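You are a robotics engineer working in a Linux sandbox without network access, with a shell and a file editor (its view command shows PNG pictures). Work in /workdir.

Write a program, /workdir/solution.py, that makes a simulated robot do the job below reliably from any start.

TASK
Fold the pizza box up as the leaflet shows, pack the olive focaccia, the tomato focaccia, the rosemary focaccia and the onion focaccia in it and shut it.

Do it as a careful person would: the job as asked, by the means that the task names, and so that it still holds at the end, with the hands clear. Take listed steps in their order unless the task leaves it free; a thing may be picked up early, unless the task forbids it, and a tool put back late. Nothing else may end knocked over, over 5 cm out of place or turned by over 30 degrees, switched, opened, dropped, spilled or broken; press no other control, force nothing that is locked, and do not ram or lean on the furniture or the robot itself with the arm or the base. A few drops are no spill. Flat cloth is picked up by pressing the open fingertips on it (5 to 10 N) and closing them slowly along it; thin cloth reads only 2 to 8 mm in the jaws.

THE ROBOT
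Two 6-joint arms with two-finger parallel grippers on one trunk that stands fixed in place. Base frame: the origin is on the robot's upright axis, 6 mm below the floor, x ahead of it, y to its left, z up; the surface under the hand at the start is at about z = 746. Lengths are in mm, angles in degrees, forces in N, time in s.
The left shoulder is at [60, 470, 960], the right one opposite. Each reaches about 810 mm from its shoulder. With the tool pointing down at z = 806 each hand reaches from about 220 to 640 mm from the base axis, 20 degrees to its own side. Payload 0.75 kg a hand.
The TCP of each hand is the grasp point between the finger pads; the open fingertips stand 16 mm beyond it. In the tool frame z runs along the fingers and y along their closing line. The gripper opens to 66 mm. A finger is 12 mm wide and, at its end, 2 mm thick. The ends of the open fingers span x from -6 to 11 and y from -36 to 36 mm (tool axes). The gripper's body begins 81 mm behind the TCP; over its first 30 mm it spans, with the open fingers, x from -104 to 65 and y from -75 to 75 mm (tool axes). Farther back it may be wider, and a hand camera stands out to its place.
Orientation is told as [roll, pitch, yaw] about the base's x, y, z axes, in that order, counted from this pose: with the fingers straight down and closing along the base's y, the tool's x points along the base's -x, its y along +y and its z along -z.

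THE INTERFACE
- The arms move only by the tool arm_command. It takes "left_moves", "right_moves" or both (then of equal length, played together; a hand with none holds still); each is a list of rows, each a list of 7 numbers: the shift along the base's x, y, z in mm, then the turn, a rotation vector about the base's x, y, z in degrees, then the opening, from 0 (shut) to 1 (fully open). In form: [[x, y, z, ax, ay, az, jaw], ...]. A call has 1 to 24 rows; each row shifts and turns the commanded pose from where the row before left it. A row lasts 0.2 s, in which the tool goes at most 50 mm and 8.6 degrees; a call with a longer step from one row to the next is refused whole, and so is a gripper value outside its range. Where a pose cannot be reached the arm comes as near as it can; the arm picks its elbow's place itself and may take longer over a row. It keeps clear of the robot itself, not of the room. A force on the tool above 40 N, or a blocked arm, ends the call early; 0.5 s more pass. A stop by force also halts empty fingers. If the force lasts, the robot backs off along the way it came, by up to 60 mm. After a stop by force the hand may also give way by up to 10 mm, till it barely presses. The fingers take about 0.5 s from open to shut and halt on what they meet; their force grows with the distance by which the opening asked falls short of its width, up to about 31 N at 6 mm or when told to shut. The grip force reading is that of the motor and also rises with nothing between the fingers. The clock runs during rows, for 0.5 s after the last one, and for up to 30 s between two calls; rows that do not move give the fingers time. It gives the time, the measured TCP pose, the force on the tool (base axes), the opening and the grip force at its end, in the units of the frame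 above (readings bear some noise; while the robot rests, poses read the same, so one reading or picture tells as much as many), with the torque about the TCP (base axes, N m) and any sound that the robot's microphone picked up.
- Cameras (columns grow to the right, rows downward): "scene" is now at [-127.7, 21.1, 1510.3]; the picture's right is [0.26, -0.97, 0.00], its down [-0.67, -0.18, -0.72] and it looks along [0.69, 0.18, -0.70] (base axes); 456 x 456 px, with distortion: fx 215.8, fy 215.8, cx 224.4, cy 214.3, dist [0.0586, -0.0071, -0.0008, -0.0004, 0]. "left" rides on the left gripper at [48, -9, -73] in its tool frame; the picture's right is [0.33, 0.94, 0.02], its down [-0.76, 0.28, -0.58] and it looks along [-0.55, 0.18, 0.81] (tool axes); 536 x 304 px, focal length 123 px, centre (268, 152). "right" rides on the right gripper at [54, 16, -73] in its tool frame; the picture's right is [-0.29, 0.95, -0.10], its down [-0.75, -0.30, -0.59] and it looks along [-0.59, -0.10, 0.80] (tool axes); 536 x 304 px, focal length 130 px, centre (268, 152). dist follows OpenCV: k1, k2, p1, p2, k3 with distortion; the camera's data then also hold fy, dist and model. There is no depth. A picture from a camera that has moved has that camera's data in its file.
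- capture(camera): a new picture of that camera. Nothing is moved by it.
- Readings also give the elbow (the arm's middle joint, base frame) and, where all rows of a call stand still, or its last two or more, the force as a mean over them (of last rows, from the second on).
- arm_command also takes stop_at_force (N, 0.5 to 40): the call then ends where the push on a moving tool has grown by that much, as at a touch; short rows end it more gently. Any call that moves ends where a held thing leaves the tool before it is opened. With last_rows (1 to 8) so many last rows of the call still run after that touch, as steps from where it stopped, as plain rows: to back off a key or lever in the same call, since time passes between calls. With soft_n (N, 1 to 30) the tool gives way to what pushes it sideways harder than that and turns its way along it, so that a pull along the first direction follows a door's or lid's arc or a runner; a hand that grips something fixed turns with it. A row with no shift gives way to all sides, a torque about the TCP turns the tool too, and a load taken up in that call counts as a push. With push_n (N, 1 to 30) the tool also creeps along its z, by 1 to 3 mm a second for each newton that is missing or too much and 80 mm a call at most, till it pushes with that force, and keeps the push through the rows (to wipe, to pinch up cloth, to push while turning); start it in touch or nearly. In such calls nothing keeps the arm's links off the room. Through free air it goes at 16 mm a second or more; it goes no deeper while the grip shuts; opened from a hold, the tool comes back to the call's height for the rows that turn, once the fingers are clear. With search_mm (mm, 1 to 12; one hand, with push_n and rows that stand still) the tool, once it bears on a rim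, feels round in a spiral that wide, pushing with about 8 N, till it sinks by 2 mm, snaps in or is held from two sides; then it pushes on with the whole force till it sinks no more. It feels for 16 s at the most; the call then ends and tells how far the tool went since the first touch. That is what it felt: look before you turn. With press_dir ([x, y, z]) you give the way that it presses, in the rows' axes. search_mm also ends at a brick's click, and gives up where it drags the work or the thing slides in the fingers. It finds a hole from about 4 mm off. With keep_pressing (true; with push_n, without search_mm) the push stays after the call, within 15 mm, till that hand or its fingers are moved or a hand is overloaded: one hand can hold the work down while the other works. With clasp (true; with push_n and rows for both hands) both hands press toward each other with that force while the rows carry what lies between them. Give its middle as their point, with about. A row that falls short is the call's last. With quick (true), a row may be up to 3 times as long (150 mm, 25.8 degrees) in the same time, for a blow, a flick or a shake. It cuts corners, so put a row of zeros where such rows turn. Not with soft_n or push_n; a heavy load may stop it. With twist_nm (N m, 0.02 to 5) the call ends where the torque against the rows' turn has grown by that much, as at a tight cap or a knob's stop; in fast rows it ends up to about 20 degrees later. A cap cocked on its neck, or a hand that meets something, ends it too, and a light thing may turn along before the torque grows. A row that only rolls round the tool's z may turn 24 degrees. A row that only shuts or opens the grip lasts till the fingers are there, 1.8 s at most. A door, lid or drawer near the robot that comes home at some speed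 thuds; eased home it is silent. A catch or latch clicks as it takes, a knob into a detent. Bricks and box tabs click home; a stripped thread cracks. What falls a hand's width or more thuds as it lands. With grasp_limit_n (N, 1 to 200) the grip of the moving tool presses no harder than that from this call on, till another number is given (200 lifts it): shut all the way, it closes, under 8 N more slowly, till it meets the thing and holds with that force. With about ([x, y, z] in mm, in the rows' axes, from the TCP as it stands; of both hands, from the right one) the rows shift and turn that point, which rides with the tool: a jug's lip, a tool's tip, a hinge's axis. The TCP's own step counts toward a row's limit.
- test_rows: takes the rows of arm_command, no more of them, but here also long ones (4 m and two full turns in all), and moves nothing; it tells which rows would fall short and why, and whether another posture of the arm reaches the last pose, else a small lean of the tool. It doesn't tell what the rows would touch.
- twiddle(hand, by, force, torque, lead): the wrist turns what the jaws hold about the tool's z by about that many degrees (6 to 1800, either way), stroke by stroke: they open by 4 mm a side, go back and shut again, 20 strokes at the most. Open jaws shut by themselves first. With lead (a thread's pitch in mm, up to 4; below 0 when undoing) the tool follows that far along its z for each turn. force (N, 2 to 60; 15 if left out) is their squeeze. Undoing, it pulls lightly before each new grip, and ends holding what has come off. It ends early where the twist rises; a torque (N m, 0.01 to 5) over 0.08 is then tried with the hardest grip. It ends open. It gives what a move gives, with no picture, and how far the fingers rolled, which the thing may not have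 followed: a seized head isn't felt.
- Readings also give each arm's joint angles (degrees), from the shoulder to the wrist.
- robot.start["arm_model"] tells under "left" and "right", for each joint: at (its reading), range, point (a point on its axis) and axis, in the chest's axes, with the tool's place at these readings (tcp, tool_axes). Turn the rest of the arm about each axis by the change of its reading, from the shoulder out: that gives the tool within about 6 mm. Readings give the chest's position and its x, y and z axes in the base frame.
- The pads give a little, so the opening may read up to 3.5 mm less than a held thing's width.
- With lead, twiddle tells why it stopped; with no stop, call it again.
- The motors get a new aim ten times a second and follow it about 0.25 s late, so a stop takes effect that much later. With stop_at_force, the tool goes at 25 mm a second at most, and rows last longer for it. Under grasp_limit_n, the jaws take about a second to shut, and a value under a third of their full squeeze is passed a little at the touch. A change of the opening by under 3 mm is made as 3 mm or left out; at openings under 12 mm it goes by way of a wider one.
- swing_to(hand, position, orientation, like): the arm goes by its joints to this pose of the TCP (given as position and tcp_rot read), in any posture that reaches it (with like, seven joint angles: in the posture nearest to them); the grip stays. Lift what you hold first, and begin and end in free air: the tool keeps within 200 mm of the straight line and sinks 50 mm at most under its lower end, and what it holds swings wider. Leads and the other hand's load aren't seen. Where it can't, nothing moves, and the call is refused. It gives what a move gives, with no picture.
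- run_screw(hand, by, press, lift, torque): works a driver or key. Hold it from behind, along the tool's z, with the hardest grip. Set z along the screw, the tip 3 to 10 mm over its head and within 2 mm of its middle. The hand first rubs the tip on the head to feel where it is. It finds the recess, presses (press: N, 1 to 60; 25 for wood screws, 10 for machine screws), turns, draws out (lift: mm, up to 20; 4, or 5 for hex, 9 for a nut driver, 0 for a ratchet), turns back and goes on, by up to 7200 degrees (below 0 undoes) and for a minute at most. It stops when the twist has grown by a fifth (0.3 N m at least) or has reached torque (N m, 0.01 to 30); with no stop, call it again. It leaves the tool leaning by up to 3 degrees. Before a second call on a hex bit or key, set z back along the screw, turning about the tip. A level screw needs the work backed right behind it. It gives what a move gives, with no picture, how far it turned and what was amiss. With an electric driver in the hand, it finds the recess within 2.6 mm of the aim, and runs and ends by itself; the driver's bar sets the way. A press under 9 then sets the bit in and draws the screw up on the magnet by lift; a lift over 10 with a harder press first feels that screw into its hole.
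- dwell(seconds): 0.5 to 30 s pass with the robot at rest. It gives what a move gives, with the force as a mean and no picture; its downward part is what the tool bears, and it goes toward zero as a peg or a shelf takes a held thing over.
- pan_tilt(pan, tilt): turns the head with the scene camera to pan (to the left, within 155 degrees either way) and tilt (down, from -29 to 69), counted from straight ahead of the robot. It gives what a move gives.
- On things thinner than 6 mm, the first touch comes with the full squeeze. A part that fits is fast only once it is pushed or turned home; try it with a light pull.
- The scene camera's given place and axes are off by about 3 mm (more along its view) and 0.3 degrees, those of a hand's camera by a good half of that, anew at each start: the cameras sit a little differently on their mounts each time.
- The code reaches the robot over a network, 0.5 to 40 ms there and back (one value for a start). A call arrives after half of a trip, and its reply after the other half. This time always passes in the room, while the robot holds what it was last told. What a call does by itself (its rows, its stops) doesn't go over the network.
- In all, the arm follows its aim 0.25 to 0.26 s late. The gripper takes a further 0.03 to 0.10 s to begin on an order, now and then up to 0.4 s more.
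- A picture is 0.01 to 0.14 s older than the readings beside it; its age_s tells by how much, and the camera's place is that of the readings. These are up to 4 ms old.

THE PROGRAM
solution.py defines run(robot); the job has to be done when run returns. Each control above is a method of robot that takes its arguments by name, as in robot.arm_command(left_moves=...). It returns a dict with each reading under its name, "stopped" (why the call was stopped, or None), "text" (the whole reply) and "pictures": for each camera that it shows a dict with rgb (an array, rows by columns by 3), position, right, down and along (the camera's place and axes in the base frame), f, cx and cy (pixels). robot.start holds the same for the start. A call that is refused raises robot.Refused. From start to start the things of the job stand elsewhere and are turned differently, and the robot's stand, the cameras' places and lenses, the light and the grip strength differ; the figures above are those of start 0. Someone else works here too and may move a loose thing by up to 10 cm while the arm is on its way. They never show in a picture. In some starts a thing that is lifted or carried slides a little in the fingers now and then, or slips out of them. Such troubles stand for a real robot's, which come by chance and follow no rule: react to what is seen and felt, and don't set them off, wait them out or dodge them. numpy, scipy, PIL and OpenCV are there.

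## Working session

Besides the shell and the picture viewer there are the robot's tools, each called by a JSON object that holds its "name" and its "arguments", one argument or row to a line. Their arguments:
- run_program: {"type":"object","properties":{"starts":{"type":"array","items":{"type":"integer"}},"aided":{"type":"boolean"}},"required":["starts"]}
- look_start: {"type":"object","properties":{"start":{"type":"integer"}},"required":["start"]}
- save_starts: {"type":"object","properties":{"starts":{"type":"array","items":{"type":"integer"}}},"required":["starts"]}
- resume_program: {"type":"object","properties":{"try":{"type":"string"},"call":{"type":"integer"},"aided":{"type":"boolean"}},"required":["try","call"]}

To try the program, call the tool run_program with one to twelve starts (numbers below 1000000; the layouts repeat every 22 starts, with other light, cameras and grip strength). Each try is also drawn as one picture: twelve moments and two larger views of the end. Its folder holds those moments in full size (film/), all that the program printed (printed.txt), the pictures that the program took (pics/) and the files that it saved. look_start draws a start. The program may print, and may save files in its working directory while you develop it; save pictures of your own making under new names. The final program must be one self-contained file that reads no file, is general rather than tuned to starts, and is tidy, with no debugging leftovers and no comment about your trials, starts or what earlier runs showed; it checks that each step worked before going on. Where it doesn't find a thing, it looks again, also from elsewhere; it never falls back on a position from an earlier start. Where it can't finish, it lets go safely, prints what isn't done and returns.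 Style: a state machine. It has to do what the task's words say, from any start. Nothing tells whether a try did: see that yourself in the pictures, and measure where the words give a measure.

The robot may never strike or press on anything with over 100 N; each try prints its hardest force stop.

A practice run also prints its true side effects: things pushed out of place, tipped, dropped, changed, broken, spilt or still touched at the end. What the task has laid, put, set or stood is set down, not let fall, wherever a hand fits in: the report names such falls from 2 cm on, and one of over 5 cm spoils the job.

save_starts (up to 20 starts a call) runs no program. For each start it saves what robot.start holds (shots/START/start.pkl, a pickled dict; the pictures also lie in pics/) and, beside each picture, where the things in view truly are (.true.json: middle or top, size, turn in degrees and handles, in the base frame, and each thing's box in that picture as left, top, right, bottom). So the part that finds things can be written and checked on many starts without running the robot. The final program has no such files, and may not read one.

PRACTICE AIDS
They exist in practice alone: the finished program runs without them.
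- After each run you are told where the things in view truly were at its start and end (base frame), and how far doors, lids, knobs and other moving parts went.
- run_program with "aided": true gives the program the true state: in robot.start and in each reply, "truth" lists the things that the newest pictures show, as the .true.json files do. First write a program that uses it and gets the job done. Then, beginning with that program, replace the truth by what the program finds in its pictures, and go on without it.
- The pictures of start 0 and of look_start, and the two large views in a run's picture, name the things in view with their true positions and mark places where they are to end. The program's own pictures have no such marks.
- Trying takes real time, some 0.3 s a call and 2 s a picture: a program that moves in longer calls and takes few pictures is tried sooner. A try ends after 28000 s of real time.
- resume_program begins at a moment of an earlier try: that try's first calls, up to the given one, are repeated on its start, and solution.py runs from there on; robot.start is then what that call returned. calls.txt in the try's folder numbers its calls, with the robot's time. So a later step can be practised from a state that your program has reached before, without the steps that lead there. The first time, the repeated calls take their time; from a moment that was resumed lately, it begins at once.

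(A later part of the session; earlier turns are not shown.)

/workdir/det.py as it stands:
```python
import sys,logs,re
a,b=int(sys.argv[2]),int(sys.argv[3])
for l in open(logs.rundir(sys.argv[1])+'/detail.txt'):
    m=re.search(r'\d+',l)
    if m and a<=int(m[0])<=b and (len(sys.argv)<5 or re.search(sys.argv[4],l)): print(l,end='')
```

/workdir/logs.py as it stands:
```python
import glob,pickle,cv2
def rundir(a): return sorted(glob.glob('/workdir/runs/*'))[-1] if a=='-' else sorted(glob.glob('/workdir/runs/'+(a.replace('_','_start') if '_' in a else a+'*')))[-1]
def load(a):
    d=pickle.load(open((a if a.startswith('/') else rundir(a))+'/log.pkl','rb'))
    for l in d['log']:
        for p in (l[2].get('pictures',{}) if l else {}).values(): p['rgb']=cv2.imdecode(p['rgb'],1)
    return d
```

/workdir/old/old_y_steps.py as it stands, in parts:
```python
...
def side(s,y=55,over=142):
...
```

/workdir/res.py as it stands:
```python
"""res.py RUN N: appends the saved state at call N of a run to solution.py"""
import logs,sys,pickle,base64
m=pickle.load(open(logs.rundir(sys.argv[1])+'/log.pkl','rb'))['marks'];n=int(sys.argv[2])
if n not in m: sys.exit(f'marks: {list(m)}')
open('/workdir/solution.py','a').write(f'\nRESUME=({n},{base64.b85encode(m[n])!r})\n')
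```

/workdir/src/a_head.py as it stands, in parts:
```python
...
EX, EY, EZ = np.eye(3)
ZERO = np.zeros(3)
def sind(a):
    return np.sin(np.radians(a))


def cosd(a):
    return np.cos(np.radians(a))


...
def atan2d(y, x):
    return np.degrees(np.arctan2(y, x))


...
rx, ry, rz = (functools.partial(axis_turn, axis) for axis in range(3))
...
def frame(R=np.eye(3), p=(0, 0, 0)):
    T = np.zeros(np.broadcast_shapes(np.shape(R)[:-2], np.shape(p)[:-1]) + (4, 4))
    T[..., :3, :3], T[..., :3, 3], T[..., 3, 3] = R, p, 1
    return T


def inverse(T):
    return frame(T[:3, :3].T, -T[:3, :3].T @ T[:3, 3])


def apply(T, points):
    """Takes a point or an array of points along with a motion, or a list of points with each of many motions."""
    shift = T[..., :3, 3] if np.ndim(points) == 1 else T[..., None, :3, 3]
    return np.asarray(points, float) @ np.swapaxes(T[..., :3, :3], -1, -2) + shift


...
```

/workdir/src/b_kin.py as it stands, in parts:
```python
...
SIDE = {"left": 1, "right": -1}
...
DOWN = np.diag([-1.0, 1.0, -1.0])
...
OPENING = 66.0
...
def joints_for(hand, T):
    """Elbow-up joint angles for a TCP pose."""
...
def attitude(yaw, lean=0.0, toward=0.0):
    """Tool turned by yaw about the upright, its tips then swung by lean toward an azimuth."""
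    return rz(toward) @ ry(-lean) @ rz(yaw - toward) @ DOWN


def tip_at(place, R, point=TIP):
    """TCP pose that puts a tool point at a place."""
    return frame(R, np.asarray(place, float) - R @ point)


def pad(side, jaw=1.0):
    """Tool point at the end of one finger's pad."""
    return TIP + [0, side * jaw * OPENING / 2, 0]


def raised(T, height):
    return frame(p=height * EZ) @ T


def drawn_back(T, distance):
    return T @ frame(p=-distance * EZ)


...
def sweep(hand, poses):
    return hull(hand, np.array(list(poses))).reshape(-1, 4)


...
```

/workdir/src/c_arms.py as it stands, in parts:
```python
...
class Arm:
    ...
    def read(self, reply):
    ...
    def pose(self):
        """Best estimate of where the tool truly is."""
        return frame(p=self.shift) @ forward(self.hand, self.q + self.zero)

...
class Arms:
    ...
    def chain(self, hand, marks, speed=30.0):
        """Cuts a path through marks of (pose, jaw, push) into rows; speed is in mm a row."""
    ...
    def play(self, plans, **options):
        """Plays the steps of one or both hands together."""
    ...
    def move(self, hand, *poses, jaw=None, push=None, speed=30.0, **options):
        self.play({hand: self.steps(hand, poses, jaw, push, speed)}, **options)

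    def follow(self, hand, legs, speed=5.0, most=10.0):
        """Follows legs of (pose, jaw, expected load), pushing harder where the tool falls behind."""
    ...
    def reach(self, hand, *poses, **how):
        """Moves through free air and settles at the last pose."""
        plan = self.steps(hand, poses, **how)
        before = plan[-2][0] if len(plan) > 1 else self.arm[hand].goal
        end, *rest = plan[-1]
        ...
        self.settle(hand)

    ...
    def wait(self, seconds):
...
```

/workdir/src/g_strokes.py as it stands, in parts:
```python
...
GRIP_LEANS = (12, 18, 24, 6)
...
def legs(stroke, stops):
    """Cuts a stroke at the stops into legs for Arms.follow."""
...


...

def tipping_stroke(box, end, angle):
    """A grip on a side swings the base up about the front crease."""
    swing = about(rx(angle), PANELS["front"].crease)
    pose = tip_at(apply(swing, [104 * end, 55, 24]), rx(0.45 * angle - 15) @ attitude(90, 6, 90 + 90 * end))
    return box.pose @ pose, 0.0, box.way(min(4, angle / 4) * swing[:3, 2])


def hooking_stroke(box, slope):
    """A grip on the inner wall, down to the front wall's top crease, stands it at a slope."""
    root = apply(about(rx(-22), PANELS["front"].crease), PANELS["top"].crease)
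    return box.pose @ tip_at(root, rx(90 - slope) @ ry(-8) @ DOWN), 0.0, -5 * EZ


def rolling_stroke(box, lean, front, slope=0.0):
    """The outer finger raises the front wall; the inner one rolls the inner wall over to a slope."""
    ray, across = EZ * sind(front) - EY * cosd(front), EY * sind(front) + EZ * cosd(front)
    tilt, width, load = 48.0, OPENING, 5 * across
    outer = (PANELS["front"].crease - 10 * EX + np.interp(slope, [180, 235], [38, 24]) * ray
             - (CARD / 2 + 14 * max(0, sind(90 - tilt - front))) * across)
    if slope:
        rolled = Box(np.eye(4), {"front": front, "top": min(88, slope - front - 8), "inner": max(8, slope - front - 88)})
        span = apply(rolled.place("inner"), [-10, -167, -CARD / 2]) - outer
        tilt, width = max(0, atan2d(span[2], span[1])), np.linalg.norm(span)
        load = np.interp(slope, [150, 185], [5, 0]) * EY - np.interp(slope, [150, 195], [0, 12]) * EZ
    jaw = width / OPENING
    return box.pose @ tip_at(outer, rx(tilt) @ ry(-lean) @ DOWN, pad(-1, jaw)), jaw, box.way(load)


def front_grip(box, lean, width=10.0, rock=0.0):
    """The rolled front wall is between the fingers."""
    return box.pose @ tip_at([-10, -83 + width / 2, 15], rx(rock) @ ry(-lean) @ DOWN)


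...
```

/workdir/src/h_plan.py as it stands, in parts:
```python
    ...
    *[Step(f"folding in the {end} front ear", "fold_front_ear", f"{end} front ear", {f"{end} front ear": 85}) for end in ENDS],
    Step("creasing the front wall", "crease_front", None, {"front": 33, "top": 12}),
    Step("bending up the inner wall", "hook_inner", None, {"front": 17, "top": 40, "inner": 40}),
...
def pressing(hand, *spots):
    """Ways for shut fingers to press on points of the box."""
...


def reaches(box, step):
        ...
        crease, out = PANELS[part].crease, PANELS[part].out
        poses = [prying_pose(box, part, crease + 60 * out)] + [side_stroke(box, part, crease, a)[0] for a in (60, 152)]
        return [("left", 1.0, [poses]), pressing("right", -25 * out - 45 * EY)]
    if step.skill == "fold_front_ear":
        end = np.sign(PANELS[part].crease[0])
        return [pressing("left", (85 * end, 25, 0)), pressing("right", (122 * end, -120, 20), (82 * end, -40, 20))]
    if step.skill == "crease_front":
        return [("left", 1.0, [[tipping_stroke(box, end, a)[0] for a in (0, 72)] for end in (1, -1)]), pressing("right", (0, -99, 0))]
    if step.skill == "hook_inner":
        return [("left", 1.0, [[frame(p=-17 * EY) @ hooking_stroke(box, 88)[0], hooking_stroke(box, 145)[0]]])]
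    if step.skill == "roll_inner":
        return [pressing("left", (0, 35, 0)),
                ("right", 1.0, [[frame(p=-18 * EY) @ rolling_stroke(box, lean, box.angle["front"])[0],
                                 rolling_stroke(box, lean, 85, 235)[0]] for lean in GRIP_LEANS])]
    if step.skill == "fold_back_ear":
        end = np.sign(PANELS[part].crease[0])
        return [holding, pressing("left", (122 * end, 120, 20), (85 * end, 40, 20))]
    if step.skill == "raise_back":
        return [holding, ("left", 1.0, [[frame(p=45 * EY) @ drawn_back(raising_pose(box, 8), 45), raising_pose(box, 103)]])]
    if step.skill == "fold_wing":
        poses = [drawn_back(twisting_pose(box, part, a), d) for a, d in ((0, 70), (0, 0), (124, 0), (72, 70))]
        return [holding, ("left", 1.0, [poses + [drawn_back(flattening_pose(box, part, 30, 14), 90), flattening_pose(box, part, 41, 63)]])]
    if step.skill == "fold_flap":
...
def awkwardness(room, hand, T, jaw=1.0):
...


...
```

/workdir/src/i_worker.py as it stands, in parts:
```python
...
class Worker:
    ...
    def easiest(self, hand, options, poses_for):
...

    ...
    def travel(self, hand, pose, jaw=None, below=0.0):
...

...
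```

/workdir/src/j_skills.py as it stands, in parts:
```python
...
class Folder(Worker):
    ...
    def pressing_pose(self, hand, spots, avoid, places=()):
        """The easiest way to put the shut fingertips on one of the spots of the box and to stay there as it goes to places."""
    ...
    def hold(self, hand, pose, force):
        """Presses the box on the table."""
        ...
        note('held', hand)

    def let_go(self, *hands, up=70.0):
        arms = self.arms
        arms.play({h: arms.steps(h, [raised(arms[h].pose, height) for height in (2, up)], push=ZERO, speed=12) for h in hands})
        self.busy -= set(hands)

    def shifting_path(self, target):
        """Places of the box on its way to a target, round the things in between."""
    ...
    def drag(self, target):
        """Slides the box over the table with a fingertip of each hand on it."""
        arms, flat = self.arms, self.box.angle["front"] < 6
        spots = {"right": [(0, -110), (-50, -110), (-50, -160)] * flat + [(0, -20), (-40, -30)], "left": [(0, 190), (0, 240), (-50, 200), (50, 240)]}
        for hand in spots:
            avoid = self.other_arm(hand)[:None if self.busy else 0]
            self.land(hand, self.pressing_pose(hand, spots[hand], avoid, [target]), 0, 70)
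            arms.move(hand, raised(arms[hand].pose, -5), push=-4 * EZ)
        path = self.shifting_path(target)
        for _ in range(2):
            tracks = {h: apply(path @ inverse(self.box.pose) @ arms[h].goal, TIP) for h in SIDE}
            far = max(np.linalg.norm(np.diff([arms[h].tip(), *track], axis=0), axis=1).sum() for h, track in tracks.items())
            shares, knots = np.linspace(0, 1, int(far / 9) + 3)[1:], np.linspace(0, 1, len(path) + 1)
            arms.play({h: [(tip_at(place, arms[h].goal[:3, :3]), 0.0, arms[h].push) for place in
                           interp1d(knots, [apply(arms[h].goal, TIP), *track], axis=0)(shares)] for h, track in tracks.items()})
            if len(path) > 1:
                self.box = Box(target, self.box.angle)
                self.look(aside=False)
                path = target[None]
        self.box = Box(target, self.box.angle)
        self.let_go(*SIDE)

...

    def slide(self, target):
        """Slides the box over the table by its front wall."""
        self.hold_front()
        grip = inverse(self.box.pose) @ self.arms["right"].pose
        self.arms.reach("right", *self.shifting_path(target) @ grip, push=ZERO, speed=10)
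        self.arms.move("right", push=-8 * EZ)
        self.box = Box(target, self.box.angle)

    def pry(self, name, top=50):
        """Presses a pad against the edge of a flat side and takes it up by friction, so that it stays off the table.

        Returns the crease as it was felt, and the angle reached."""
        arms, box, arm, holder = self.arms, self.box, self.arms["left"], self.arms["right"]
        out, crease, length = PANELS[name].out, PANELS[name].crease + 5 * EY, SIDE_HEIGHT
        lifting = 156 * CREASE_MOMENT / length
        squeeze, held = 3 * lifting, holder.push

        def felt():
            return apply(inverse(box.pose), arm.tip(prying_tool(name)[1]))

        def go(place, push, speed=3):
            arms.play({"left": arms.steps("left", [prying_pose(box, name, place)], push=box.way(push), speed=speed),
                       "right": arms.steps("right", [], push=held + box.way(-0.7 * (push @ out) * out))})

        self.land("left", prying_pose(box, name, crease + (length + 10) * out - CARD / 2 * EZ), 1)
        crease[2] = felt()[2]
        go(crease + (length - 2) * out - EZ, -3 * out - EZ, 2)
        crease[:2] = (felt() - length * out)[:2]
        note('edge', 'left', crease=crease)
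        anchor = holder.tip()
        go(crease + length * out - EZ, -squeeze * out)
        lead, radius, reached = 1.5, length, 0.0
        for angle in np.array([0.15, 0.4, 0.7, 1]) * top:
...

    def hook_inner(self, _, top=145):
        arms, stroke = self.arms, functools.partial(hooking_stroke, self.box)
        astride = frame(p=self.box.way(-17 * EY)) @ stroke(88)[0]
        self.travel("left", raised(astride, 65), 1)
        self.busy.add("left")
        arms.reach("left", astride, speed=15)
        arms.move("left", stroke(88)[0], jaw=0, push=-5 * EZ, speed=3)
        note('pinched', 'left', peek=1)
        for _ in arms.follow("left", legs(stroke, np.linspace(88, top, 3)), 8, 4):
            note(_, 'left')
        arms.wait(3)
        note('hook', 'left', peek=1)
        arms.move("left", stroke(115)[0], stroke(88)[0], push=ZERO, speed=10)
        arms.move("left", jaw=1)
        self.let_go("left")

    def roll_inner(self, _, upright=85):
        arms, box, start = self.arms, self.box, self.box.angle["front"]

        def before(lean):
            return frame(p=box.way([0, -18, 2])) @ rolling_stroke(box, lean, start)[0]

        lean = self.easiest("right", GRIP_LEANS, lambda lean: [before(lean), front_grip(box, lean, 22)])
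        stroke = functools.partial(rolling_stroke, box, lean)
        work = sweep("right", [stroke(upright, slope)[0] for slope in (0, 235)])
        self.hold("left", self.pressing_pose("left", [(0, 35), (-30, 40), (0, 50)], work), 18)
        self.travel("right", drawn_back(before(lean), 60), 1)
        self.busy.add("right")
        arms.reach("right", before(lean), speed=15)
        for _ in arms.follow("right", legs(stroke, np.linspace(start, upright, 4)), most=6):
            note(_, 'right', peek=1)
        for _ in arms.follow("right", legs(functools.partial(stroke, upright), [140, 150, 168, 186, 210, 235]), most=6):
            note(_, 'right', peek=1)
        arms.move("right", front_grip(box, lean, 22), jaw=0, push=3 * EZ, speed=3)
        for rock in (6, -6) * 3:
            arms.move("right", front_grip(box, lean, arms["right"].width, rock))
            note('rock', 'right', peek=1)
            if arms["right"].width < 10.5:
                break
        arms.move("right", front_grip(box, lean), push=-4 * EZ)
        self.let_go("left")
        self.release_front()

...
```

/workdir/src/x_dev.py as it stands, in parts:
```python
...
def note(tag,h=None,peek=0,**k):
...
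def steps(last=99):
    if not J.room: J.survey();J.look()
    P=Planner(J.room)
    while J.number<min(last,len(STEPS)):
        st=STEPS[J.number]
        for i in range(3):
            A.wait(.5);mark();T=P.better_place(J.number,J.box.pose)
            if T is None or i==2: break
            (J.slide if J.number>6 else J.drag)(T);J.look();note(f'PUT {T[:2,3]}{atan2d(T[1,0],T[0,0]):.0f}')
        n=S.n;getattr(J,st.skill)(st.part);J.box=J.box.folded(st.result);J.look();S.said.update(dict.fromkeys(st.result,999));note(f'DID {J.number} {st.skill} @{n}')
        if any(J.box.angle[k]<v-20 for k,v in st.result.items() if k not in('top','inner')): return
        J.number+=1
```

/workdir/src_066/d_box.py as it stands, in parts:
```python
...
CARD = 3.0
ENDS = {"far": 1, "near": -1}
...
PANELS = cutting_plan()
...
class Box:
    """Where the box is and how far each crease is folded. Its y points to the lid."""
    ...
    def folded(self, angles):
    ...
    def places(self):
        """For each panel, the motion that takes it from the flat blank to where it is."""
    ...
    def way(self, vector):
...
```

```bash
cd /workdir && python3 det.py - 271 376 | sed 's/ \[[-0-9 ]*\] \([lr]\[\)/ \1/'; python3 lg.py - 301 311; cat runs/047_start20/printed.txt runs/048_start20/printed.txt
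```

```text
#274 landed r[1 -97 5] off[1 2 7] F[-3 -6 5] w0 dz=3.5 [399 188]y0
#277 held r[2 -97 5] off[0 0 1] F[-2 -5 18] w0 [399 188]y-0
#282 grip l[-103 57 24] off[1 2 -0] F[-0 -0 2] w2 [399 188]y-0 ns=83
#283 l[-104 26 82] off[-0 -7 5] F[3 8 -0] w2 [398 179]y1 tilt27 back=-2 front=27
#284 l[-110 -14 114] off[-6 -6 -4] F[5 8 2] w3 [394 163]y3 tilt48 front=48 nbe=1 ns=80
#285 l[-111 -67 130] off[-7 -5 -7] F[7 5 -0] w3 [394 135]y4 tilt71 ffe=85 front=71 nbe=2 nfe=86 ns=76
#286 top r[-1 -94 5] off[-2 3 1] F[-1 -0 17] w0 [394 135]y4 tilt72
#298 DID 4 crease_front @271 [400 190]y0 back=-0 front=38 nbe=-2 ns=83 top=0
#305 pinched l[-4 -133 26] off[-4 -7 8] F[-2 -0 12] w8 [409 207]y1 tilt1 back=-1 front=1 inner=55 top=10
#306 l[7 -131 26] off[7 -4 8] F[1 0 9] w2 [424 182]y-1 tilt1 inner=107 top=8
#307 l[8 -125 16] off[8 1 -2] F[1 0 6] w2 [425 176]y-1 tilt1 inner=140
#308 hook l[8 -125 16] off[8 1 -2] F[1 0 7] w2 [425 176]y-1 tilt1
#316 DID 5 hook_inner @299 [418 184]y-1 back=-0 front=11 inner=80 top=1
#322 landed r[-37 -25 11] off[3 5 13] F[-0 -0 5] w0 dz=9.6 [414 185]y-2 front=9 inner=85 ns=92 top=3
#329 landed l[-2 189 -1] off[-2 -1 5] F[-5 4 17] w0 dz=-2.8 [414 185]y-2 inner=86 nfe=87
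#341 PUT [400 60]0 [393 56]y-5 front=11 inner=79 nfe=73 ns=84
#346 landed l[3 31 5] off[3 -4 6] F[-3 4 11] w0 dz=3.1 [395 52]y-5
#348 held l[3 30 4] off[1 -1 1] F[4 0 18] w0 [396 51]y-5
#353 r[-9 -88 45] off[1 4 0] F[-0 -2 -5] w66 [396 51]y-5 front=42 nfe=76 ns=80
#354 r[-9 -81 51] off[1 -2 -6] F[2 -4 -5] w66 [396 51]y-5 front=59 nfe=81
#355 r[-10 -64 60] off[0 -0 -2] F[-1 -9 0] w66 [396 51]y-5 ffe=94 front=91 inner=78 nfe=91
#356 r[-11 -68 53] off[-1 3 -1] F[-1 -5 -0] w45 [395 53]y-5 ffe=98 front=92 nfe=100 ns=78
#357 r[-11 -70 44] off[-1 -2 -4] F[-2 -4 8] w42 [395 53]y-5 ffe=92 fs=79 front=89 inner=90 nfe=90 top=5
#358 r[-11 -69 45] off[-1 -2 3] F[-2 -3 13] w40 [395 53]y-5 ffe=94 fs=80 front=91 inner=95 nfe=91 ns=79
#359 r[-11 -68 41] off[-1 0 8] F[-4 -5 21] w34 [395 53]y-5 ffe=92 fs=82 inner=102 ns=81 top=10
#360 r[-11 -68 37] off[-1 4 13] F[-6 -5 24] w32 [395 53]y-5 ffe=91 inner=109 ns=82 top=12
#362 rock r[-9 -73 37] off[1 -2 22] F[-7 -10 18] w20 [397 54]y-5 fs=85 inner=121 ns=85 top=15
#363 rock r[-6 -72 36] off[4 1 21] F[-9 -15 20] w20 [398 56]y-4 top=24
#364 rock r[-6 -75 37] off[4 -1 22] F[-6 -8 17] w14 [398 56]y-4 fs=86 inner=126 nfe=90 ns=86 top=25
#365 rock r[-6 -75 36] off[4 1 21] F[-8 -12 19] w14 [398 56]y-4 top=33
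#366 rock r[-6 -75 37] off[4 1 22] F[-4 -4 14] w12 [398 56]y-4 inner=125 top=34
#367 rock r[-6 -76 36] off[4 1 21] F[-8 -11 18] w12 [398 56]y-4 top=39
#376 DID 6 roll_inner @342 [402 50]y-3 ffe=86 fs=82 front=51 inner=80 nfe=87 ns=84 top=25
301 arm L21 [-31 -165 75]r[-7 1 -5]F[-3 4 0]w66 rF[3 1 1] [400 190 737] front=38 ns=83 nfe=86 fs=76 ffe=85 nbe=-2
302 arm L7 [-31 -162 10]r[-6 0 -4]F[-1 0 3]w66 rF[3 1 1] [400 190 737] front=6
303 arm L1 [-27 -157 14]r[-2 -4 0]F[-2 4 1]w66 rF[2 1 -0] [406 196 737] front=15
304 arm L1 [-18 -156 20]r[-1 -6 2]F[-3 3 1]w66 rF[3 1 0] [406 196 737] front=20
305 arm L6 [-18 -154 27]r[-2 -6 1]F[-2 -0 12]w8 rF[2 1 0] [409 207 738] front=1 top=10 inner=55 back=-1
306 arm L6 [-11 -123 31]r[-30 -7 7]F[1 0 9]w2 rF[2 1 1] [424 182 738] top=8 inner=107
307 arm L6 [-5 -105 17]r[-57 -5 12]F[1 0 6]w2 rF[1 1 1] [425 176 738] inner=140
308 dwe lF[1 1 6] rF[2 1 1] [425 176 738]
309 arm L10 [-16 -138 30]r[-3 -7 1]F[-0 1 8]w2 rF[2 0 -0] [418 184 738] top=1 inner=91
310 arm L3 [-20 -134 22]r[-2 -6 1]F[-0 1 1]w66 rF[2 2 0] [418 184 737] front=11 inner=80 back=-0
311 arm L7 [-22 -140 89]r[-2 -5 0]F[-0 -0 -2]w66 rF[2 2 -0] [418 184 737]
#23 PUT [380 93]y2 ffe=84 fs=77 front=32 inner=2 nbe=-10 nfe=78 ns=82 top=11
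#36 [1 2 -3] at[-10 -131 69] off[-0 1 3] F[-0 -2 -2] w41 [382 90]y2 front=62 inner=3 nfe=83 ns=80 top=15
#38 [1 1 -1] at[-13 -95 69] off[-3 0 -3] F[-2 -4 1] w41 [382 90]y2 ffe=88 front=86 inner=4 nfe=89 top=17
#40 [1 0 2] at[-11 -85 63] off[-1 -3 -6] F[-2 -5 4] w41 [382 90]y2 ffe=101 front=93 inner=6 nfe=105 top=22
#42 [2 2 2] at[-11 -76 58] off[-1 -3 -3] F[-3 -6 6] w42 [382 90]y2 ffe=120 front=96 inner=11 nfe=125 ns=78 top=31
#44 [1 1 3] at[-11 -66 49] off[-1 -0 -2] F[-3 -4 7] w42 [382 90]y2 ffe=138 fs=76 front=99 nfe=131 ns=73 top=51
#46 [3 5 -3] at[-10 -67 53] off[0 -2 9] F[-11 -17 20] w44 [383 90]y2 fs=74 front=100 nfe=133 top=55
   !! 47 stops so far 1, the hardest at 40 N
   !! 47 stopped in row 5 (right hand) the force on the tool passed its limit at 40 N (the readings are from after the stop); the commanded pose is now the measured one
#48 TROUBLE stopped in row 5 (right hand): the force on the tool passed its limit at 40 N (the reading [384 92]y3 nfe=138 top=56
#10 pinched at[-1 -126 19] off[-2 -1 1] F[3 -5 3] w3 [408 169]y5 ffe=84 fs=77 front=21 inner=21 nbe=-10 nfe=82 ns=82 top=46
#11 [2 -2 -2] at[-1 -125 18] off[-1 1 -0] F[1 -2 2] w2 [408 169]y5 front=18 inner=18 top=80
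#12 [2 -3 -1] at[-3 -122 13] off[-3 4 -5] F[2 -2 4] w2 [407 171]y4 ffe=86 front=13 inner=16 nfe=86 top=116
#14 hook at[-3 -121 13] off[-3 5 -5] F[1 -1 5] w2 [407 171]y4 top=117
#18 CALL [404 167]y6 front=20 inner=8 nfe=84 top=62
#34 PUT [380 94]y3 front=21 nfe=82
#48 [-1 -3 1] at[-12 -85 51] off[-2 4 2] F[1 -2 -4] w66 [380 93]y3 front=46
#50 [-0 -1 1] at[-12 -79 55] off[-2 -2 -3] F[0 -4 -5] w66 [380 93]y3 front=58
#52 [0 -1 1] at[-11 -64 62] off[-1 0 -1] F[-3 -8 0] w66 [380 93]y3 ffe=100 front=86 nfe=94 top=59
#54 [-0 -1 0] at[-12 -68 54] off[-2 3 1] F[0 -4 -1] w45 [380 94]y3 ffe=103 fs=79 front=89 nfe=98 top=57
#56 [-1 -2 1] at[-11 -67 47] off[-1 1 -1] F[-1 -3 4] w42 [380 94]y3 ffe=106 fs=86 inner=11 ns=86 top=76
#58 [0 -1 0] at[-10 -69 42] off[-0 -1 0] F[-3 -5 11] w39 [380 94]y3 ffe=101 fs=92 front=86 inner=15 nfe=93 ns=90 top=92
#60 [2 3 -5] at[-10 -67 43] off[0 2 11] F[-8 -12 23] w35 [380 94]y3 inner=20 nfe=89 ns=89 top=89
#62 [1 -1 0] at[-15 -71 16] off[-5 2 -8] F[1 3 6] w26 [380 94]y3 ffe=90 fs=90 front=89 inner=61 ns=90 top=98
#66 CALL at[-16 -71 15] off[-6 7 -1] F[-2 -1 5] w22 [380 93]y3 inner=67 top=93
[]
```

```bash
cd /workdir && cp -r src src_069 && python3 - <<'E'
p='/workdir/src/g_strokes.py';s=open(p).read()
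a=s.index('def hooking_stroke');b=s.index('def front_grip')
s=s[:a]+'''def rolling_stroke(box, lean, slope):
    """The upper finger rolls the inner wall by its end to a slope; the lower one comes to back the front wall."""
    rest = box.angle["front"]
    front = np.interp(slope, [rest, 90, 150, 185, 240], [rest, max(rest, 58), max(rest, 70), 83, 86])
    rolled = Box(np.eye(4), {"front": front, "top": 0.55 * (slope - front), "inner": 0.45 * (slope - front)}).places()
    inset = np.interp(slope, [50, 90], [17, 11])
    upper = apply(rolled["inner"], [-10, inset - 181.7, -CARD / 2 - (2 + inset * max(0, sind(60 - slope))) * (slope < 120)])
    lower = apply(rolled["front"], [-10, -81.5 - np.interp(slope, [180, 240], [38, 19]), -CARD / 2])
    jaw = np.linalg.norm(upper - lower) / OPENING * np.interp(slope, [80, 140], [0, 1])
    tilt = np.clip(atan2d(*(upper - lower)[:0:-1]), 0, 50)
    load = np.interp(slope, [rest, 240], [1, 8]) * rolled["inner"][:3, 2] + np.interp(slope, [150, 240], [0, 7]) * rolled["front"][:3, 2]
    return box.pose @ tip_at(upper, rx(tilt) @ ry(-lean) @ DOWN, pad(1, jaw)), jaw, box.way(load)


'''+s[b:]
open(p,'w').write(s)
p='/workdir/src/h_plan.py';s=open(p).read()
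import re
s=re.sub(r'    Step\("bending up the inner.*\n','',s).replace('{"front": 33, "top": 12}','{"front": 36, "top": 5}')
a=s.index('    if step.skill == "hook_inner"');b=s.index('    if step.skill == "fold_back_ear"')
s=s[:a]+'''    if step.skill == "roll_inner":
        return [pressing("left", (0, 35, 0)),
                ("right", 0.3, [[drawn_back(rolling_stroke(box, lean, 36)[0], 30), front_grip(box, lean, 24)] for lean in GRIP_LEANS])]
'''+s[b:]
open(p,'w').write(s)
p='/workdir/src/j_skills.py';s=open(p).read()
a=s.index('    def hook_inner');b=s.index('        arms.move("right", front_grip(box, lean, 22), jaw=0')
s=s[:a]+'''    def roll_inner(self, _):
        arms, box, start = self.arms, self.box, sum(self.box.angle[name] for name in ("front", "top", "inner"))

        def before(lean):
            return frame(p=box.way(12 * rx(-start) @ -EZ)) @ rolling_stroke(box, lean, start)[0]

        lean = self.easiest("right", GRIP_LEANS, lambda lean: [before(lean), front_grip(box, lean, 24)])
        stroke = functools.partial(rolling_stroke, box, lean)
        work = sweep("right", [stroke(slope)[0] for slope in (150, 240)])
        self.hold("left", self.pressing_pose("left", [(0, 35), (-30, 40), (0, 50)], work), 18)
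        self.travel("right", drawn_back(before(lean), 50), stroke(start)[1])
        self.busy.add("right")
        arms.reach("right", before(lean), speed=15)
        for _ in arms.follow("right", legs(stroke, [start] + [s for s in (80, 110, 140, 165, 190, 215, 240) if s > start]), most=6):
            note(_, 'right', peek=1)
'''+s[b:]
s=s.replace('arms.move("right", front_grip(box, lean, 22), jaw=0, push=3 * EZ, speed=3)','arms.move("right", front_grip(box, lean, 14), jaw=0, push=ZERO, speed=3)\n        note("shut", "right", peek=1)')
open(p,'w').write(s)
E
sed -i 's/J.number>6/J.number>5/' src/x_dev.py
./mk.sh <<'E'

def trial():
    PEEK[0]=1;steps(6);PEEK[0]=0
    if J.number==6: steps()
E
python3 res.py 069 299
```

```text
(no output)
```

{"name": "resume_program", "arguments": {
  "try": "069_start20",
  "call": 299,
  "aided": true
}}

```text
start 20: the program ran to its end; ended at 669 s after 74 calls; force stops 0; side effects: none; picture: runs/070_start20/film.png
truly, at the start (base frame, mm): pizza box middle [388.0, 48.0, 737.0], turned -1.0 degrees; olive focaccia middle [294.0, -323.0, 758.0], turned -96.0 degrees; pizza box inside top [388.0, 49.0, 738.0], turned -1.0 degrees; tomato focaccia middle [346.0, -236.0, 758.0], turned -102.0 degrees; rosemary focaccia middle [368.0, -342.0, 758.0], turned 90.0 degrees; onion focaccia middle [452.0, -270.0, 758.0], turned -172.0 degrees; pizza box front wall middle [386.0, -58.0, 737.0], turned to -0.0 degrees (shut 90.0, open 0.0); pizza box wall top middle [385.0, -86.0, 737.0], turned to -0.0 degrees (shut 90.0, open 0.0); pizza box left side middle [262.0, 50.0, 737.0], turned to 0.0 degrees (shut 90.0, open 0.0); pizza box left front ear middle [260.0, -57.0, 737.0], turned to -0.0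 degrees (shut 90.0, open 0.0); pizza box inner wall middle [385.0, -112.0, 737.0], turned to -0.0 degrees (shut 90.0, open 0.0); pizza box back wall middle [390.0, 153.0, 737.0], turned to -0.0 degrees (shut 90.0, open 0.0); pizza box right side middle [513.0, 45.0, 737.0], turned to 0.0 degrees (shut 90.0, open 0.0); pizza box right front ear middle [511.0, -62.0, 737.0], turned to -0.0 degrees (shut 90.0, open 0.0); serving board middle [365.0, -292.0, 742.0], turned -119.0 degrees; pizza box left back ear middle [264.0, 155.0, 737.0], turned to 0.0 degrees (shut 90.0, open 0.0)
truly, at the end (base frame, mm): pizza box middle [396.0, 2.0, 737.0], turned -6.0 degrees; olive focaccia middle [294.0, -323.0, 758.0], turned -96.0 degrees; pizza box inside top [396.0, 4.0, 738.0], turned -6.0 degrees; tomato focaccia middle [346.0, -236.0, 758.0], turned -102.0 degrees; rosemary focaccia middle [368.0, -342.0, 758.0], turned 90.0 degrees; onion focaccia middle [452.0, -270.0, 758.0], turned -172.0 degrees; pizza box inner wall middle [388.0, -75.0, 794.0], turned to 1.6 degrees (shut 90.0, open 0.0); pizza box wall top middle [385.0, -99.0, 781.0], turned to 88.2 degrees (shut 90.0, open 0.0); pizza box front wall middle [386.0, -91.0, 758.0], turned to 61.8 degrees (shut 90.0, open 0.0); pizza box right front ear middle [473.0, -80.0, 770.0], turned to 100.8 degrees (shut 90.0, open 0.0); pizza box right side middle [507.0, -10.0, 759.0], turned to 65.8 degrees (shut 90.0, open 0.0); pizza box lid middle [419.0, 207.0, 737.0], turned to -0.0 degrees (shut 90.0, open 0.0); pizza box right back ear middle [518.0, 94.0, 759.0], turned to -0.3 degrees (shut 90.0, open 0.0); serving board middle [365.0, -292.0, 742.0], turned -119.0 degrees; pizza box left side middle [286.0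, 14.0, 759.0], turned to 67.0 degrees (shut 90.0, open 0.0); pizza box back wall middle [408.0, 107.0, 737.0], turned to -0.0 degrees (shut 90.0, open 0.0)
truly, parts that move: pizza box front wall turns from 90 (shut) to 0 (open) degrees: -0 at the start, -0 to 111.9 on the way, 61.8 at the end; pizza box wall top turns from 90 (shut) to 0 (open) degrees: -0 at the start, -0 to 149.3 on the way, 88.2 at the end; pizza box left side turns from 90 (shut) to 0 (open) degrees: 0 at the start, 0 to 92 on the way, 67 at the end; pizza box left front ear turns from 90 (shut) to 0 (open) degrees: -0 at the start, -8.1 to 171.4 on the way, 99.9 at the end; pizza box inner wall turns from 90 (shut) to 0 (open) degrees: -0 at the start, -10.5 to 9.3 on the way, 1.6 at the end; pizza box back wall turns from 90 (shut) to 0 (open) degrees: -0 at the start, -1.6 to -0 on the way, -0 at the end; pizza box right side turns from 90 (shut) to 0 (open) degrees: 0 at the start, 0 to 76.4 on the way, 65.8 at the end; pizza box right front ear turns from 90 (shut) to 0 (open) degrees: -0 at the start, -0 to 171.4 on the way, 100.8 at the end
#324 PUT [390 10]-6 [391 3]y-7 front=30 nfe=69 ns=67
#373 DID 5 roll_inner @325 [396 2]y-6 ffe=101 fs=66 front=62 inner=2 nfe=100 ns=67 top=88
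```

```bash
cd /workdir && python3 det.py - 300 375 
```

```text
#305 landed r[-36 -23 16] off[4 7 18] F[-1 -3 10] w0 dz=14.7 [397 190]y0 front=36 nfe=88 ns=92
#312 landed l[1 237 -1] off[1 -3 5] F[-9 3 22] w0 dz=-2.9 [397 190]y-0 nfe=82 ns=84
#324 PUT [390 10]-6 [391 3]y-7 front=30 nfe=69 ns=67
#330 landed l[1 32 5] off[1 -3 6] F[-4 3 10] w0 dz=3.3 [393 -1]y-7
#332 held l[1 33 4] off[-0 1 1] F[3 -4 13] w0 [393 0]y-7
#338 [-3 -4 4] r[-11 -119 75] off[-1 3 -1] F[-0 -3 -3] w0 [393 0]y-7 front=65 inner=2 nfe=78 top=3
#340 [-2 -4 4] r[-12 -104 71] off[-2 0 -2] F[-2 -4 3] w25 [393 0]y-7 ffe=87 front=81 inner=3 nfe=86 top=4
#342 [-1 -2 5] r[-11 -92 51] off[-1 -5 -6] F[-2 -6 3] w47 [393 0]y-7 ffe=112 front=95 nfe=102 top=6
#344 [-1 0 4] r[-7 -78 49] off[3 -3 -0] F[1 -7 3] w43 [393 1]y-7 ffe=153 fs=68 front=106 inner=9 nfe=146 top=14
#346 [-1 0 3] r[-6 -68 43] off[4 -1 2] F[-1 -4 8] w41 [393 1]y-7 fs=63 front=110 nfe=153 ns=63 top=58
#348 [-2 0 0] r[-6 -65 36] off[4 3 6] F[-0 -1 11] w35 [393 1]y-7 ffe=167 fs=60 front=112 inner=8 nfe=167 ns=60 top=90
#350 [-3 -2 -2] r[-8 -63 28] off[2 9 9] F[1 3 11] w26 [393 1]y-7 ffe=171 front=110 inner=7 nfe=171 top=114
#352 shut r[-8 -67 30] off[2 9 15] F[-5 -3 18] w18 [393 1]y-7 ffe=170 fs=62 front=103 inner=-3 nfe=170 ns=63 top=133
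#354 rock r[-8 -71 31] off[2 3 16] F[-4 -1 14] w16 [393 1]y-7 ffe=169 front=99 inner=-0 nfe=169 top=135
#356 rock r[-8 -70 31] off[2 5 16] F[-6 -6 18] w17 [393 1]y-7 inner=-2 top=138
#358 rock r[-8 -74 33] off[2 1 18] F[-3 -4 16] w13 [393 1]y-7 ffe=168 front=95 inner=-4 nfe=168 top=143
#360 rock r[-8 -74 33] off[2 2 18] F[-8 -10 21] w13 [393 1]y-7 inner=-9 ns=64 top=148
#362 rock r[-8 -75 35] off[2 2 20] F[-5 -4 17] w11 [393 1]y-7 fs=63 inner=-8 top=147
#364 rock r[-8 -75 35] off[2 3 20] F[-8 -9 22] w12 [393 1]y-7 inner=-10 top=149
#373 DID 5 roll_inner @325 [396 2]y-6 ffe=101 fs=66 front=62 inner=2 nfe=100 ns=67 top=88
```

```bash
cd /workdir && cp src_069/* src/ && python3 - <<'E'
p='/workdir/src/g_strokes.py';s=open(p).read()
a=s.index('def hooking_stroke');b=s.index('def rolling_stroke')
s=s[:a]+'''def hooking_stroke(box, slope, front=16.0, width=15.0):
    """The inner fingertip holds the front wall down just short of its top crease; the outer pad bends the rest up to a slope."""
    place = apply(box.folded({"front": front}).place("front"), PANELS["top"].crease + [0, 10, CARD / 2])
    jaw = width / OPENING
    return tip_at(place, box.pose[:3, :3] @ rx(90 - slope) @ ry(-8) @ DOWN, pad(1, jaw)), jaw, np.interp(width, [35, 55], [-8, 0]) * EZ


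'''+s[b:]
s=s.replace('''    ray, across = EZ * sind(front) - EY * cosd(front), EY * sind(front) + EZ * cosd(front)
    tilt, width, load = 48.0, OPENING, 5 * across
''','''    front += np.interp(slope, [170, 200], [0, 5])
    ray, across = EZ * sind(front) - EY * cosd(front), EY * sind(front) + EZ * cosd(front)
    tilt, width, load = 48.0, OPENING, 4 * across
''').replace("[-10, -167, -CARD / 2]","[-10, -170, -CARD / 2]").replace("np.interp(slope, [150, 185], [5, 0])","np.interp(slope, [150, 185], [4, 0])")
s=s.replace('''def tipping_stroke(''','''def side_grip(box, end, along, pitch):
    """A standing side is between the fingers."""
    return box.pose @ tip_at([104 * end, along, 24], rx(pitch) @ attitude(90, 6, 90 + 90 * end))


def tipping_stroke(''')
s=s.replace('''    pose = tip_at(apply(swing, [104 * end, 55, 24]), rx(0.45''','''    pose = tip_at(apply(swing, [104 * end, 55, 24]), rx(0.45''')
open(p,'w').write(s)
p='/workdir/src/h_plan.py';s=open(p).read()
s=s.replace("[[frame(p=-17 * EY) @ hooking_stroke(box, 88)[0], hooking_stroke(box, 145)[0]]]","[[hooking_stroke(box, 86, 30, OPENING)[0], hooking_stroke(box, 140)[0]]]")
open(p,'w').write(s)
p='/workdir/src/j_skills.py';s=open(p).read()
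a=s.index('    def hook_inner');b=s.index('    def roll_inner')
s=s[:a]+'''    def hook_inner(self, _, start=86, top=140):
        arms, stroke, front = self.arms, functools.partial(hooking_stroke, self.box), self.box.angle["front"]
        touching = stroke(start, front - 6, OPENING)
        self.travel("left", raised(touching[0], 65), 1)
        self.busy.add("left")
        arms.reach("left", raised(touching[0], 20), speed=15)
        note('astride', 'left', peek=1)
        arms.play({"left": arms.chain("left", [touching, stroke(start, front - 10, 35), stroke(start)], 3)})
        note('pinched', 'left', peek=1)
        for _ in arms.follow("left", legs(stroke, np.linspace(start, top, 3)), 8, 4):
            note(_, 'left')
        arms.wait(3)
        note('hook', 'left', peek=1)
        arms.move("left", stroke(112, 20)[0], stroke(start, 24)[0], push=ZERO, speed=10)
        arms.move("left", jaw=0.6)
        self.let_go("left")

'''+s[b:]
s=s.replace("upright=85","upright=82")
s=s.replace('''        arms.move("right", front_grip(box, lean, 22), jaw=0, push=3 * EZ, speed=3)
''','''        arms.move("right", front_grip(box, lean, 22), jaw=0, push=3 * EZ, speed=3)
        note('shut', 'right', peek=1)
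''')
a=s.index('    def slide');b=s.index('    def pry')
s=s[:a]+'''    def slide(self, target):
        """Slides the box over the table by a standing side."""
        arms, box, path = self.arms, self.box, self.shifting_path(target)
        options = []
        for hand, (name, end), along, pitch, flip in itertools.product(SIDE, ENDS.items(), (-35, 0, 35), (0, 15, 30), (0, 180)):
            if box.angle[f"{name} side"] > 60:
                grip = side_grip(box, end, along, -SIDE[hand] * pitch) @ frame(rz(flip))
                cost = awkwardness(self.room, hand, np.array([grip, target @ inverse(box.pose) @ grip])).max()
                options.append((cost + pitch / 15 + abs(along) / 30 + abs(joints_for(hand, grip)[5]) / 60, hand, grip))
        _, hand, grip = min(options, key=lambda option: option[0])
        self.travel(hand, raised(grip, 50), 0.7)
        self.busy.add(hand)
        arms.reach(hand, grip, speed=15)
        arms.move(hand, jaw=0)
        note('side grip', hand, cost=_)
        arms.reach(hand, *path @ inverse(box.pose) @ arms[hand].pose, speed=12)
        self.box = Box(target, box.angle)
        arms.move(hand, jaw=0.6)
        self.let_go(hand)

    def shift(self, target):
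        """Moves the box by whatever gives the best hold."""
        if "right" in self.busy:
            self.arms.reach("right", *self.shifting_path(target) @ inverse(self.box.pose) @ self.arms["right"].pose, push=ZERO, speed=10)
            self.arms.move("right", push=-8 * EZ)
            self.box = Box(target, self.box.angle)
        elif self.box.angle["far side"] > 60:
            self.slide(target)
        else:
            self.drag(target)

'''+s[b:]
s=s.replace('''        arms, flat = self.arms, self.box.angle["front"] < 6
        spots = {"right": [(0, -110), (-50, -110), (-50, -160)] * flat + [(0, -20), (-40, -30)], "left"''','''        arms = self.arms
        spots = {"right": [(0, -110), (-50, -110), (-50, -160)], "left"''').replace("Slides the box over the table with a fingertip","Slides the flat blank over the table with a fingertip")
open(p,'w').write(s)
E
sed -i 's/(J.slide if J.number>6 else J.drag)(T)/J.shift(T)/' src/x_dev.py
./mk.sh <<'E'

def trial():
    PEEK[0]=1;steps(7);PEEK[0]=0
    if J.number==7: steps()
E
python3 res.py 069 299
```

```text
(no output)
```

{"name": "resume_program", "arguments": {
  "try": "069_start20",
  "call": 299,
  "aided": true
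}}

```text
start 20: the program ran to its end; ended at 707 s after 88 calls; force stops 0; side effects: none; picture: runs/071_start20/film.png
truly, at the start (base frame, mm): pizza box middle [388.0, 48.0, 737.0], turned -1.0 degrees; olive focaccia middle [294.0, -323.0, 758.0], turned -96.0 degrees; pizza box inside top [388.0, 49.0, 738.0], turned -1.0 degrees; tomato focaccia middle [346.0, -236.0, 758.0], turned -102.0 degrees; rosemary focaccia middle [368.0, -342.0, 758.0], turned 90.0 degrees; onion focaccia middle [452.0, -270.0, 758.0], turned -172.0 degrees; pizza box front wall middle [386.0, -58.0, 737.0], turned to -0.0 degrees (shut 90.0, open 0.0); pizza box wall top middle [385.0, -86.0, 737.0], turned to -0.0 degrees (shut 90.0, open 0.0); pizza box left side middle [262.0, 50.0, 737.0], turned to 0.0 degrees (shut 90.0, open 0.0); pizza box left front ear middle [260.0, -57.0, 737.0], turned to -0.0 degrees (shut 90.0, open 0.0); pizza box inner wall middle [385.0, -112.0, 737.0], turned to -0.0 degrees (shut 90.0, open 0.0); pizza box back wall middle [390.0, 153.0, 737.0], turned to -0.0 degrees (shut 90.0, open 0.0); pizza box right side middle [513.0, 45.0, 737.0], turned to 0.0 degrees (shut 90.0, open 0.0); pizza box right front ear middle [511.0, -62.0, 737.0], turned to -0.0 degrees (shut 90.0, open 0.0); serving board middle [365.0, -292.0, 742.0], turned -119.0 degrees; pizza box left back ear middle [264.0, 155.0, 737.0], turned to 0.0 degrees (shut 90.0, open 0.0)
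truly, at the end (base frame, mm): pizza box middle [406.0, 72.0, 737.0], turned 0.0 degrees; olive focaccia middle [294.0, -323.0, 758.0], turned -96.0 degrees; pizza box inside top [406.0, 73.0, 738.0], turned 0.0 degrees; tomato focaccia middle [346.0, -236.0, 758.0], turned -102.0 degrees; rosemary focaccia middle [368.0, -342.0, 758.0], turned 90.0 degrees; onion focaccia middle [452.0, -270.0, 758.0], turned -172.0 degrees; pizza box inner wall middle [405.0, -19.0, 790.0], turned to 75.2 degrees (shut 90.0, open 0.0); pizza box wall top middle [405.0, -40.0, 778.0], turned to 30.6 degrees (shut 90.0, open 0.0); pizza box front wall middle [405.0, -25.0, 756.0], turned to 51.9 degrees (shut 90.0, open 0.0); pizza box right front ear middle [481.0, -9.0, 764.0], turned to 86.5 degrees (shut 90.0, open 0.0); pizza box right back ear middle [511.0, 176.0, 761.0], turned to -0.3 degrees (shut 90.0, open 0.0); pizza box right side middle [510.0, 71.0, 761.0], turned to 82.4 degrees (shut 90.0, open 0.0); pizza box lid middle [407.0, 278.0, 737.0], turned to -0.1 degrees (shut 90.0, open 0.0); pizza box back wall middle [406.0, 177.0, 737.0], turned to 0.1 degrees (shut 90.0, open 0.0); pizza box left back ear middle [301.0, 178.0, 761.0], turned to -1.9 degrees (shut 90.0, open 0.0); pizza box left side middle [302.0, 72.0, 761.0], turned to 83.9 degrees (shut 90.0, open 0.0)
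truly, parts that move: pizza box front wall turns from 90 (shut) to 0 (open) degrees: -0 at the start, -0 to 90.7 on the way, 51.9 at the end; pizza box wall top turns from 90 (shut) to 0 (open) degrees: -0 at the start, -3.8 to 58.2 on the way, 30.6 at the end; pizza box left side turns from 90 (shut) to 0 (open) degrees: 0 at the start, 0 to 90.4 on the way, 83.9 at the end; pizza box left front ear turns from 90 (shut) to 0 (open) degrees: -0 at the start, -0 to 90 on the way, 86.9 at the end; pizza box inner wall turns from 90 (shut) to 0 (open) degrees: -0 at the start, -0 to 137.2 on the way, 75.2 at the end; pizza box back wall turns from 90 (shut) to 0 (open) degrees: -0 at the start, -1 to 0.8 on the way, 0.1 at the end; pizza box right side turns from 90 (shut) to 0 (open) degrees: 0 at the start, 0 to 91.7 on the way, 82.4 at the end; pizza box right front ear turns from 90 (shut) to 0 (open) degrees: -0 at the start, -0 to 96.7 on the way, 86.5 at the end
#322 DID 5 hook_inner @300 [400 196]y3 front=21 inner=56 top=4
#339 PUT [400 60]0 [399 55]y-1
#387 DID 6 roll_inner @340 [406 72]y-0 ffe=86 fs=82 front=52 inner=75 nfe=87 ns=84 top=31
```

```bash
cd /workdir && python3 det.py - 300 390 
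```

```text
#306 astride l[-5 -149 38] off[-5 -3 -1] F[-2 3 0] w66 [400 190]y1 front=30
!! 307 stopped in row 16 (left hand) the held thing left the tool; the commanded pose is now the measured one
!! 308 stopped in row 1 (left hand) the held thing left the tool; the commanded pose is now the measured one
#310 pinched l[-3 -127 11] off[-3 -2 -0] F[0 -4 3] w15 [401 208]y1 tilt1 front=4 inner=46 top=12
#311 [2 -2 -3] l[-1 -124 18] off[-1 1 3] F[2 -2 2] w15 [402 207]y1 front=7 inner=68 top=13
#312 [2 -2 -2] l[-1 -121 17] off[-1 2 -1] F[-0 0 4] w15 [404 204]y0 front=5 inner=98
#314 hook l[-1 -121 17] off[-1 2 -1] F[0 -0 4] w15 [404 204]y0 inner=100 top=12
#322 DID 5 hook_inner @300 [400 196]y3 front=21 inner=56 top=4
#329 side grip l[-106 4 23] off[-2 3 -1] F[1 0 1] w2 cost=0.4 [398 196]y3
#339 PUT [400 60]0 [399 55]y-1
#345 landed l[-1 33 4] off[-1 -2 6] F[-5 4 11] w0 dz=2.9 [401 52]y-1
#348 held l[-4 37 4] off[-2 4 0] F[-1 -4 13] w0 [399 54]y-1
#352 [-3 -4 3] r[-10 -85 48] off[0 4 0] F[-1 -2 -5] w66 [399 55]y-1 front=45
#354 [-3 -4 4] r[-10 -81 54] off[-0 -2 -3] F[2 -3 -6] w66 [399 55]y-1 front=55
#356 [-2 -3 4] r[-11 -67 60] off[-1 -1 -2] F[-3 -7 -0] w66 [399 55]y-1 ffe=86 front=78 nfe=88
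#358 [1 2 -2] r[-8 -72 56] off[2 -0 2] F[-2 -9 3] w50 [402 60]y-1 front=71 inner=82 top=-4
#360 [-1 -0 -0] r[-7 -69 48] off[3 -0 -0] F[-3 -9 8] w47 [402 60]y-2 ffe=91 front=70 inner=98 top=1
#362 [-3 -2 2] r[-7 -66 40] off[3 -0 -2] F[-2 -4 10] w45 [402 60]y-2 ffe=97 fs=86 front=72 inner=108 ns=85 top=4
#364 [-4 -4 3] r[-7 -65 33] off[3 1 1] F[0 -2 12] w42 [402 60]y-2 ffe=94 fs=91 front=76 inner=120 nfe=89 ns=90 top=2
#366 [-4 -4 1] r[-7 -65 32] off[3 6 8] F[5 9 11] w42 [402 60]y-2 front=78
#368 shut r[-7 -64 32] off[3 8 17] F[-4 -1 14] w42 [402 60]y-2 ffe=92
#370 rock r[-6 -61 29] off[4 1 14] F[-3 -2 8] w40 [402 61]y-1 ffe=89 fs=88 front=81 inner=123 ns=88 top=-2
#372 rock r[-6 -65 19] off[4 -2 4] F[-4 -12 6] w23 [403 61]y-1 ffe=90 fs=90 front=91 inner=137 ns=90 top=18
#374 rock r[-5 -68 21] off[5 4 6] F[3 6 1] w14 [404 62]y-1 inner=131 top=35
#376 rock r[-6 -70 21] off[4 6 6] F[-0 -3 0] w12 [403 61]y-1 inner=128 top=44
#378 rock r[-6 -70 22] off[4 7 7] F[4 7 0] w10 [403 61]y-1 inner=126 top=48
#387 DID 6 roll_inner @340 [406 72]y-0 ffe=86 fs=82 front=52 inner=75 nfe=87 ns=84 top=31
```

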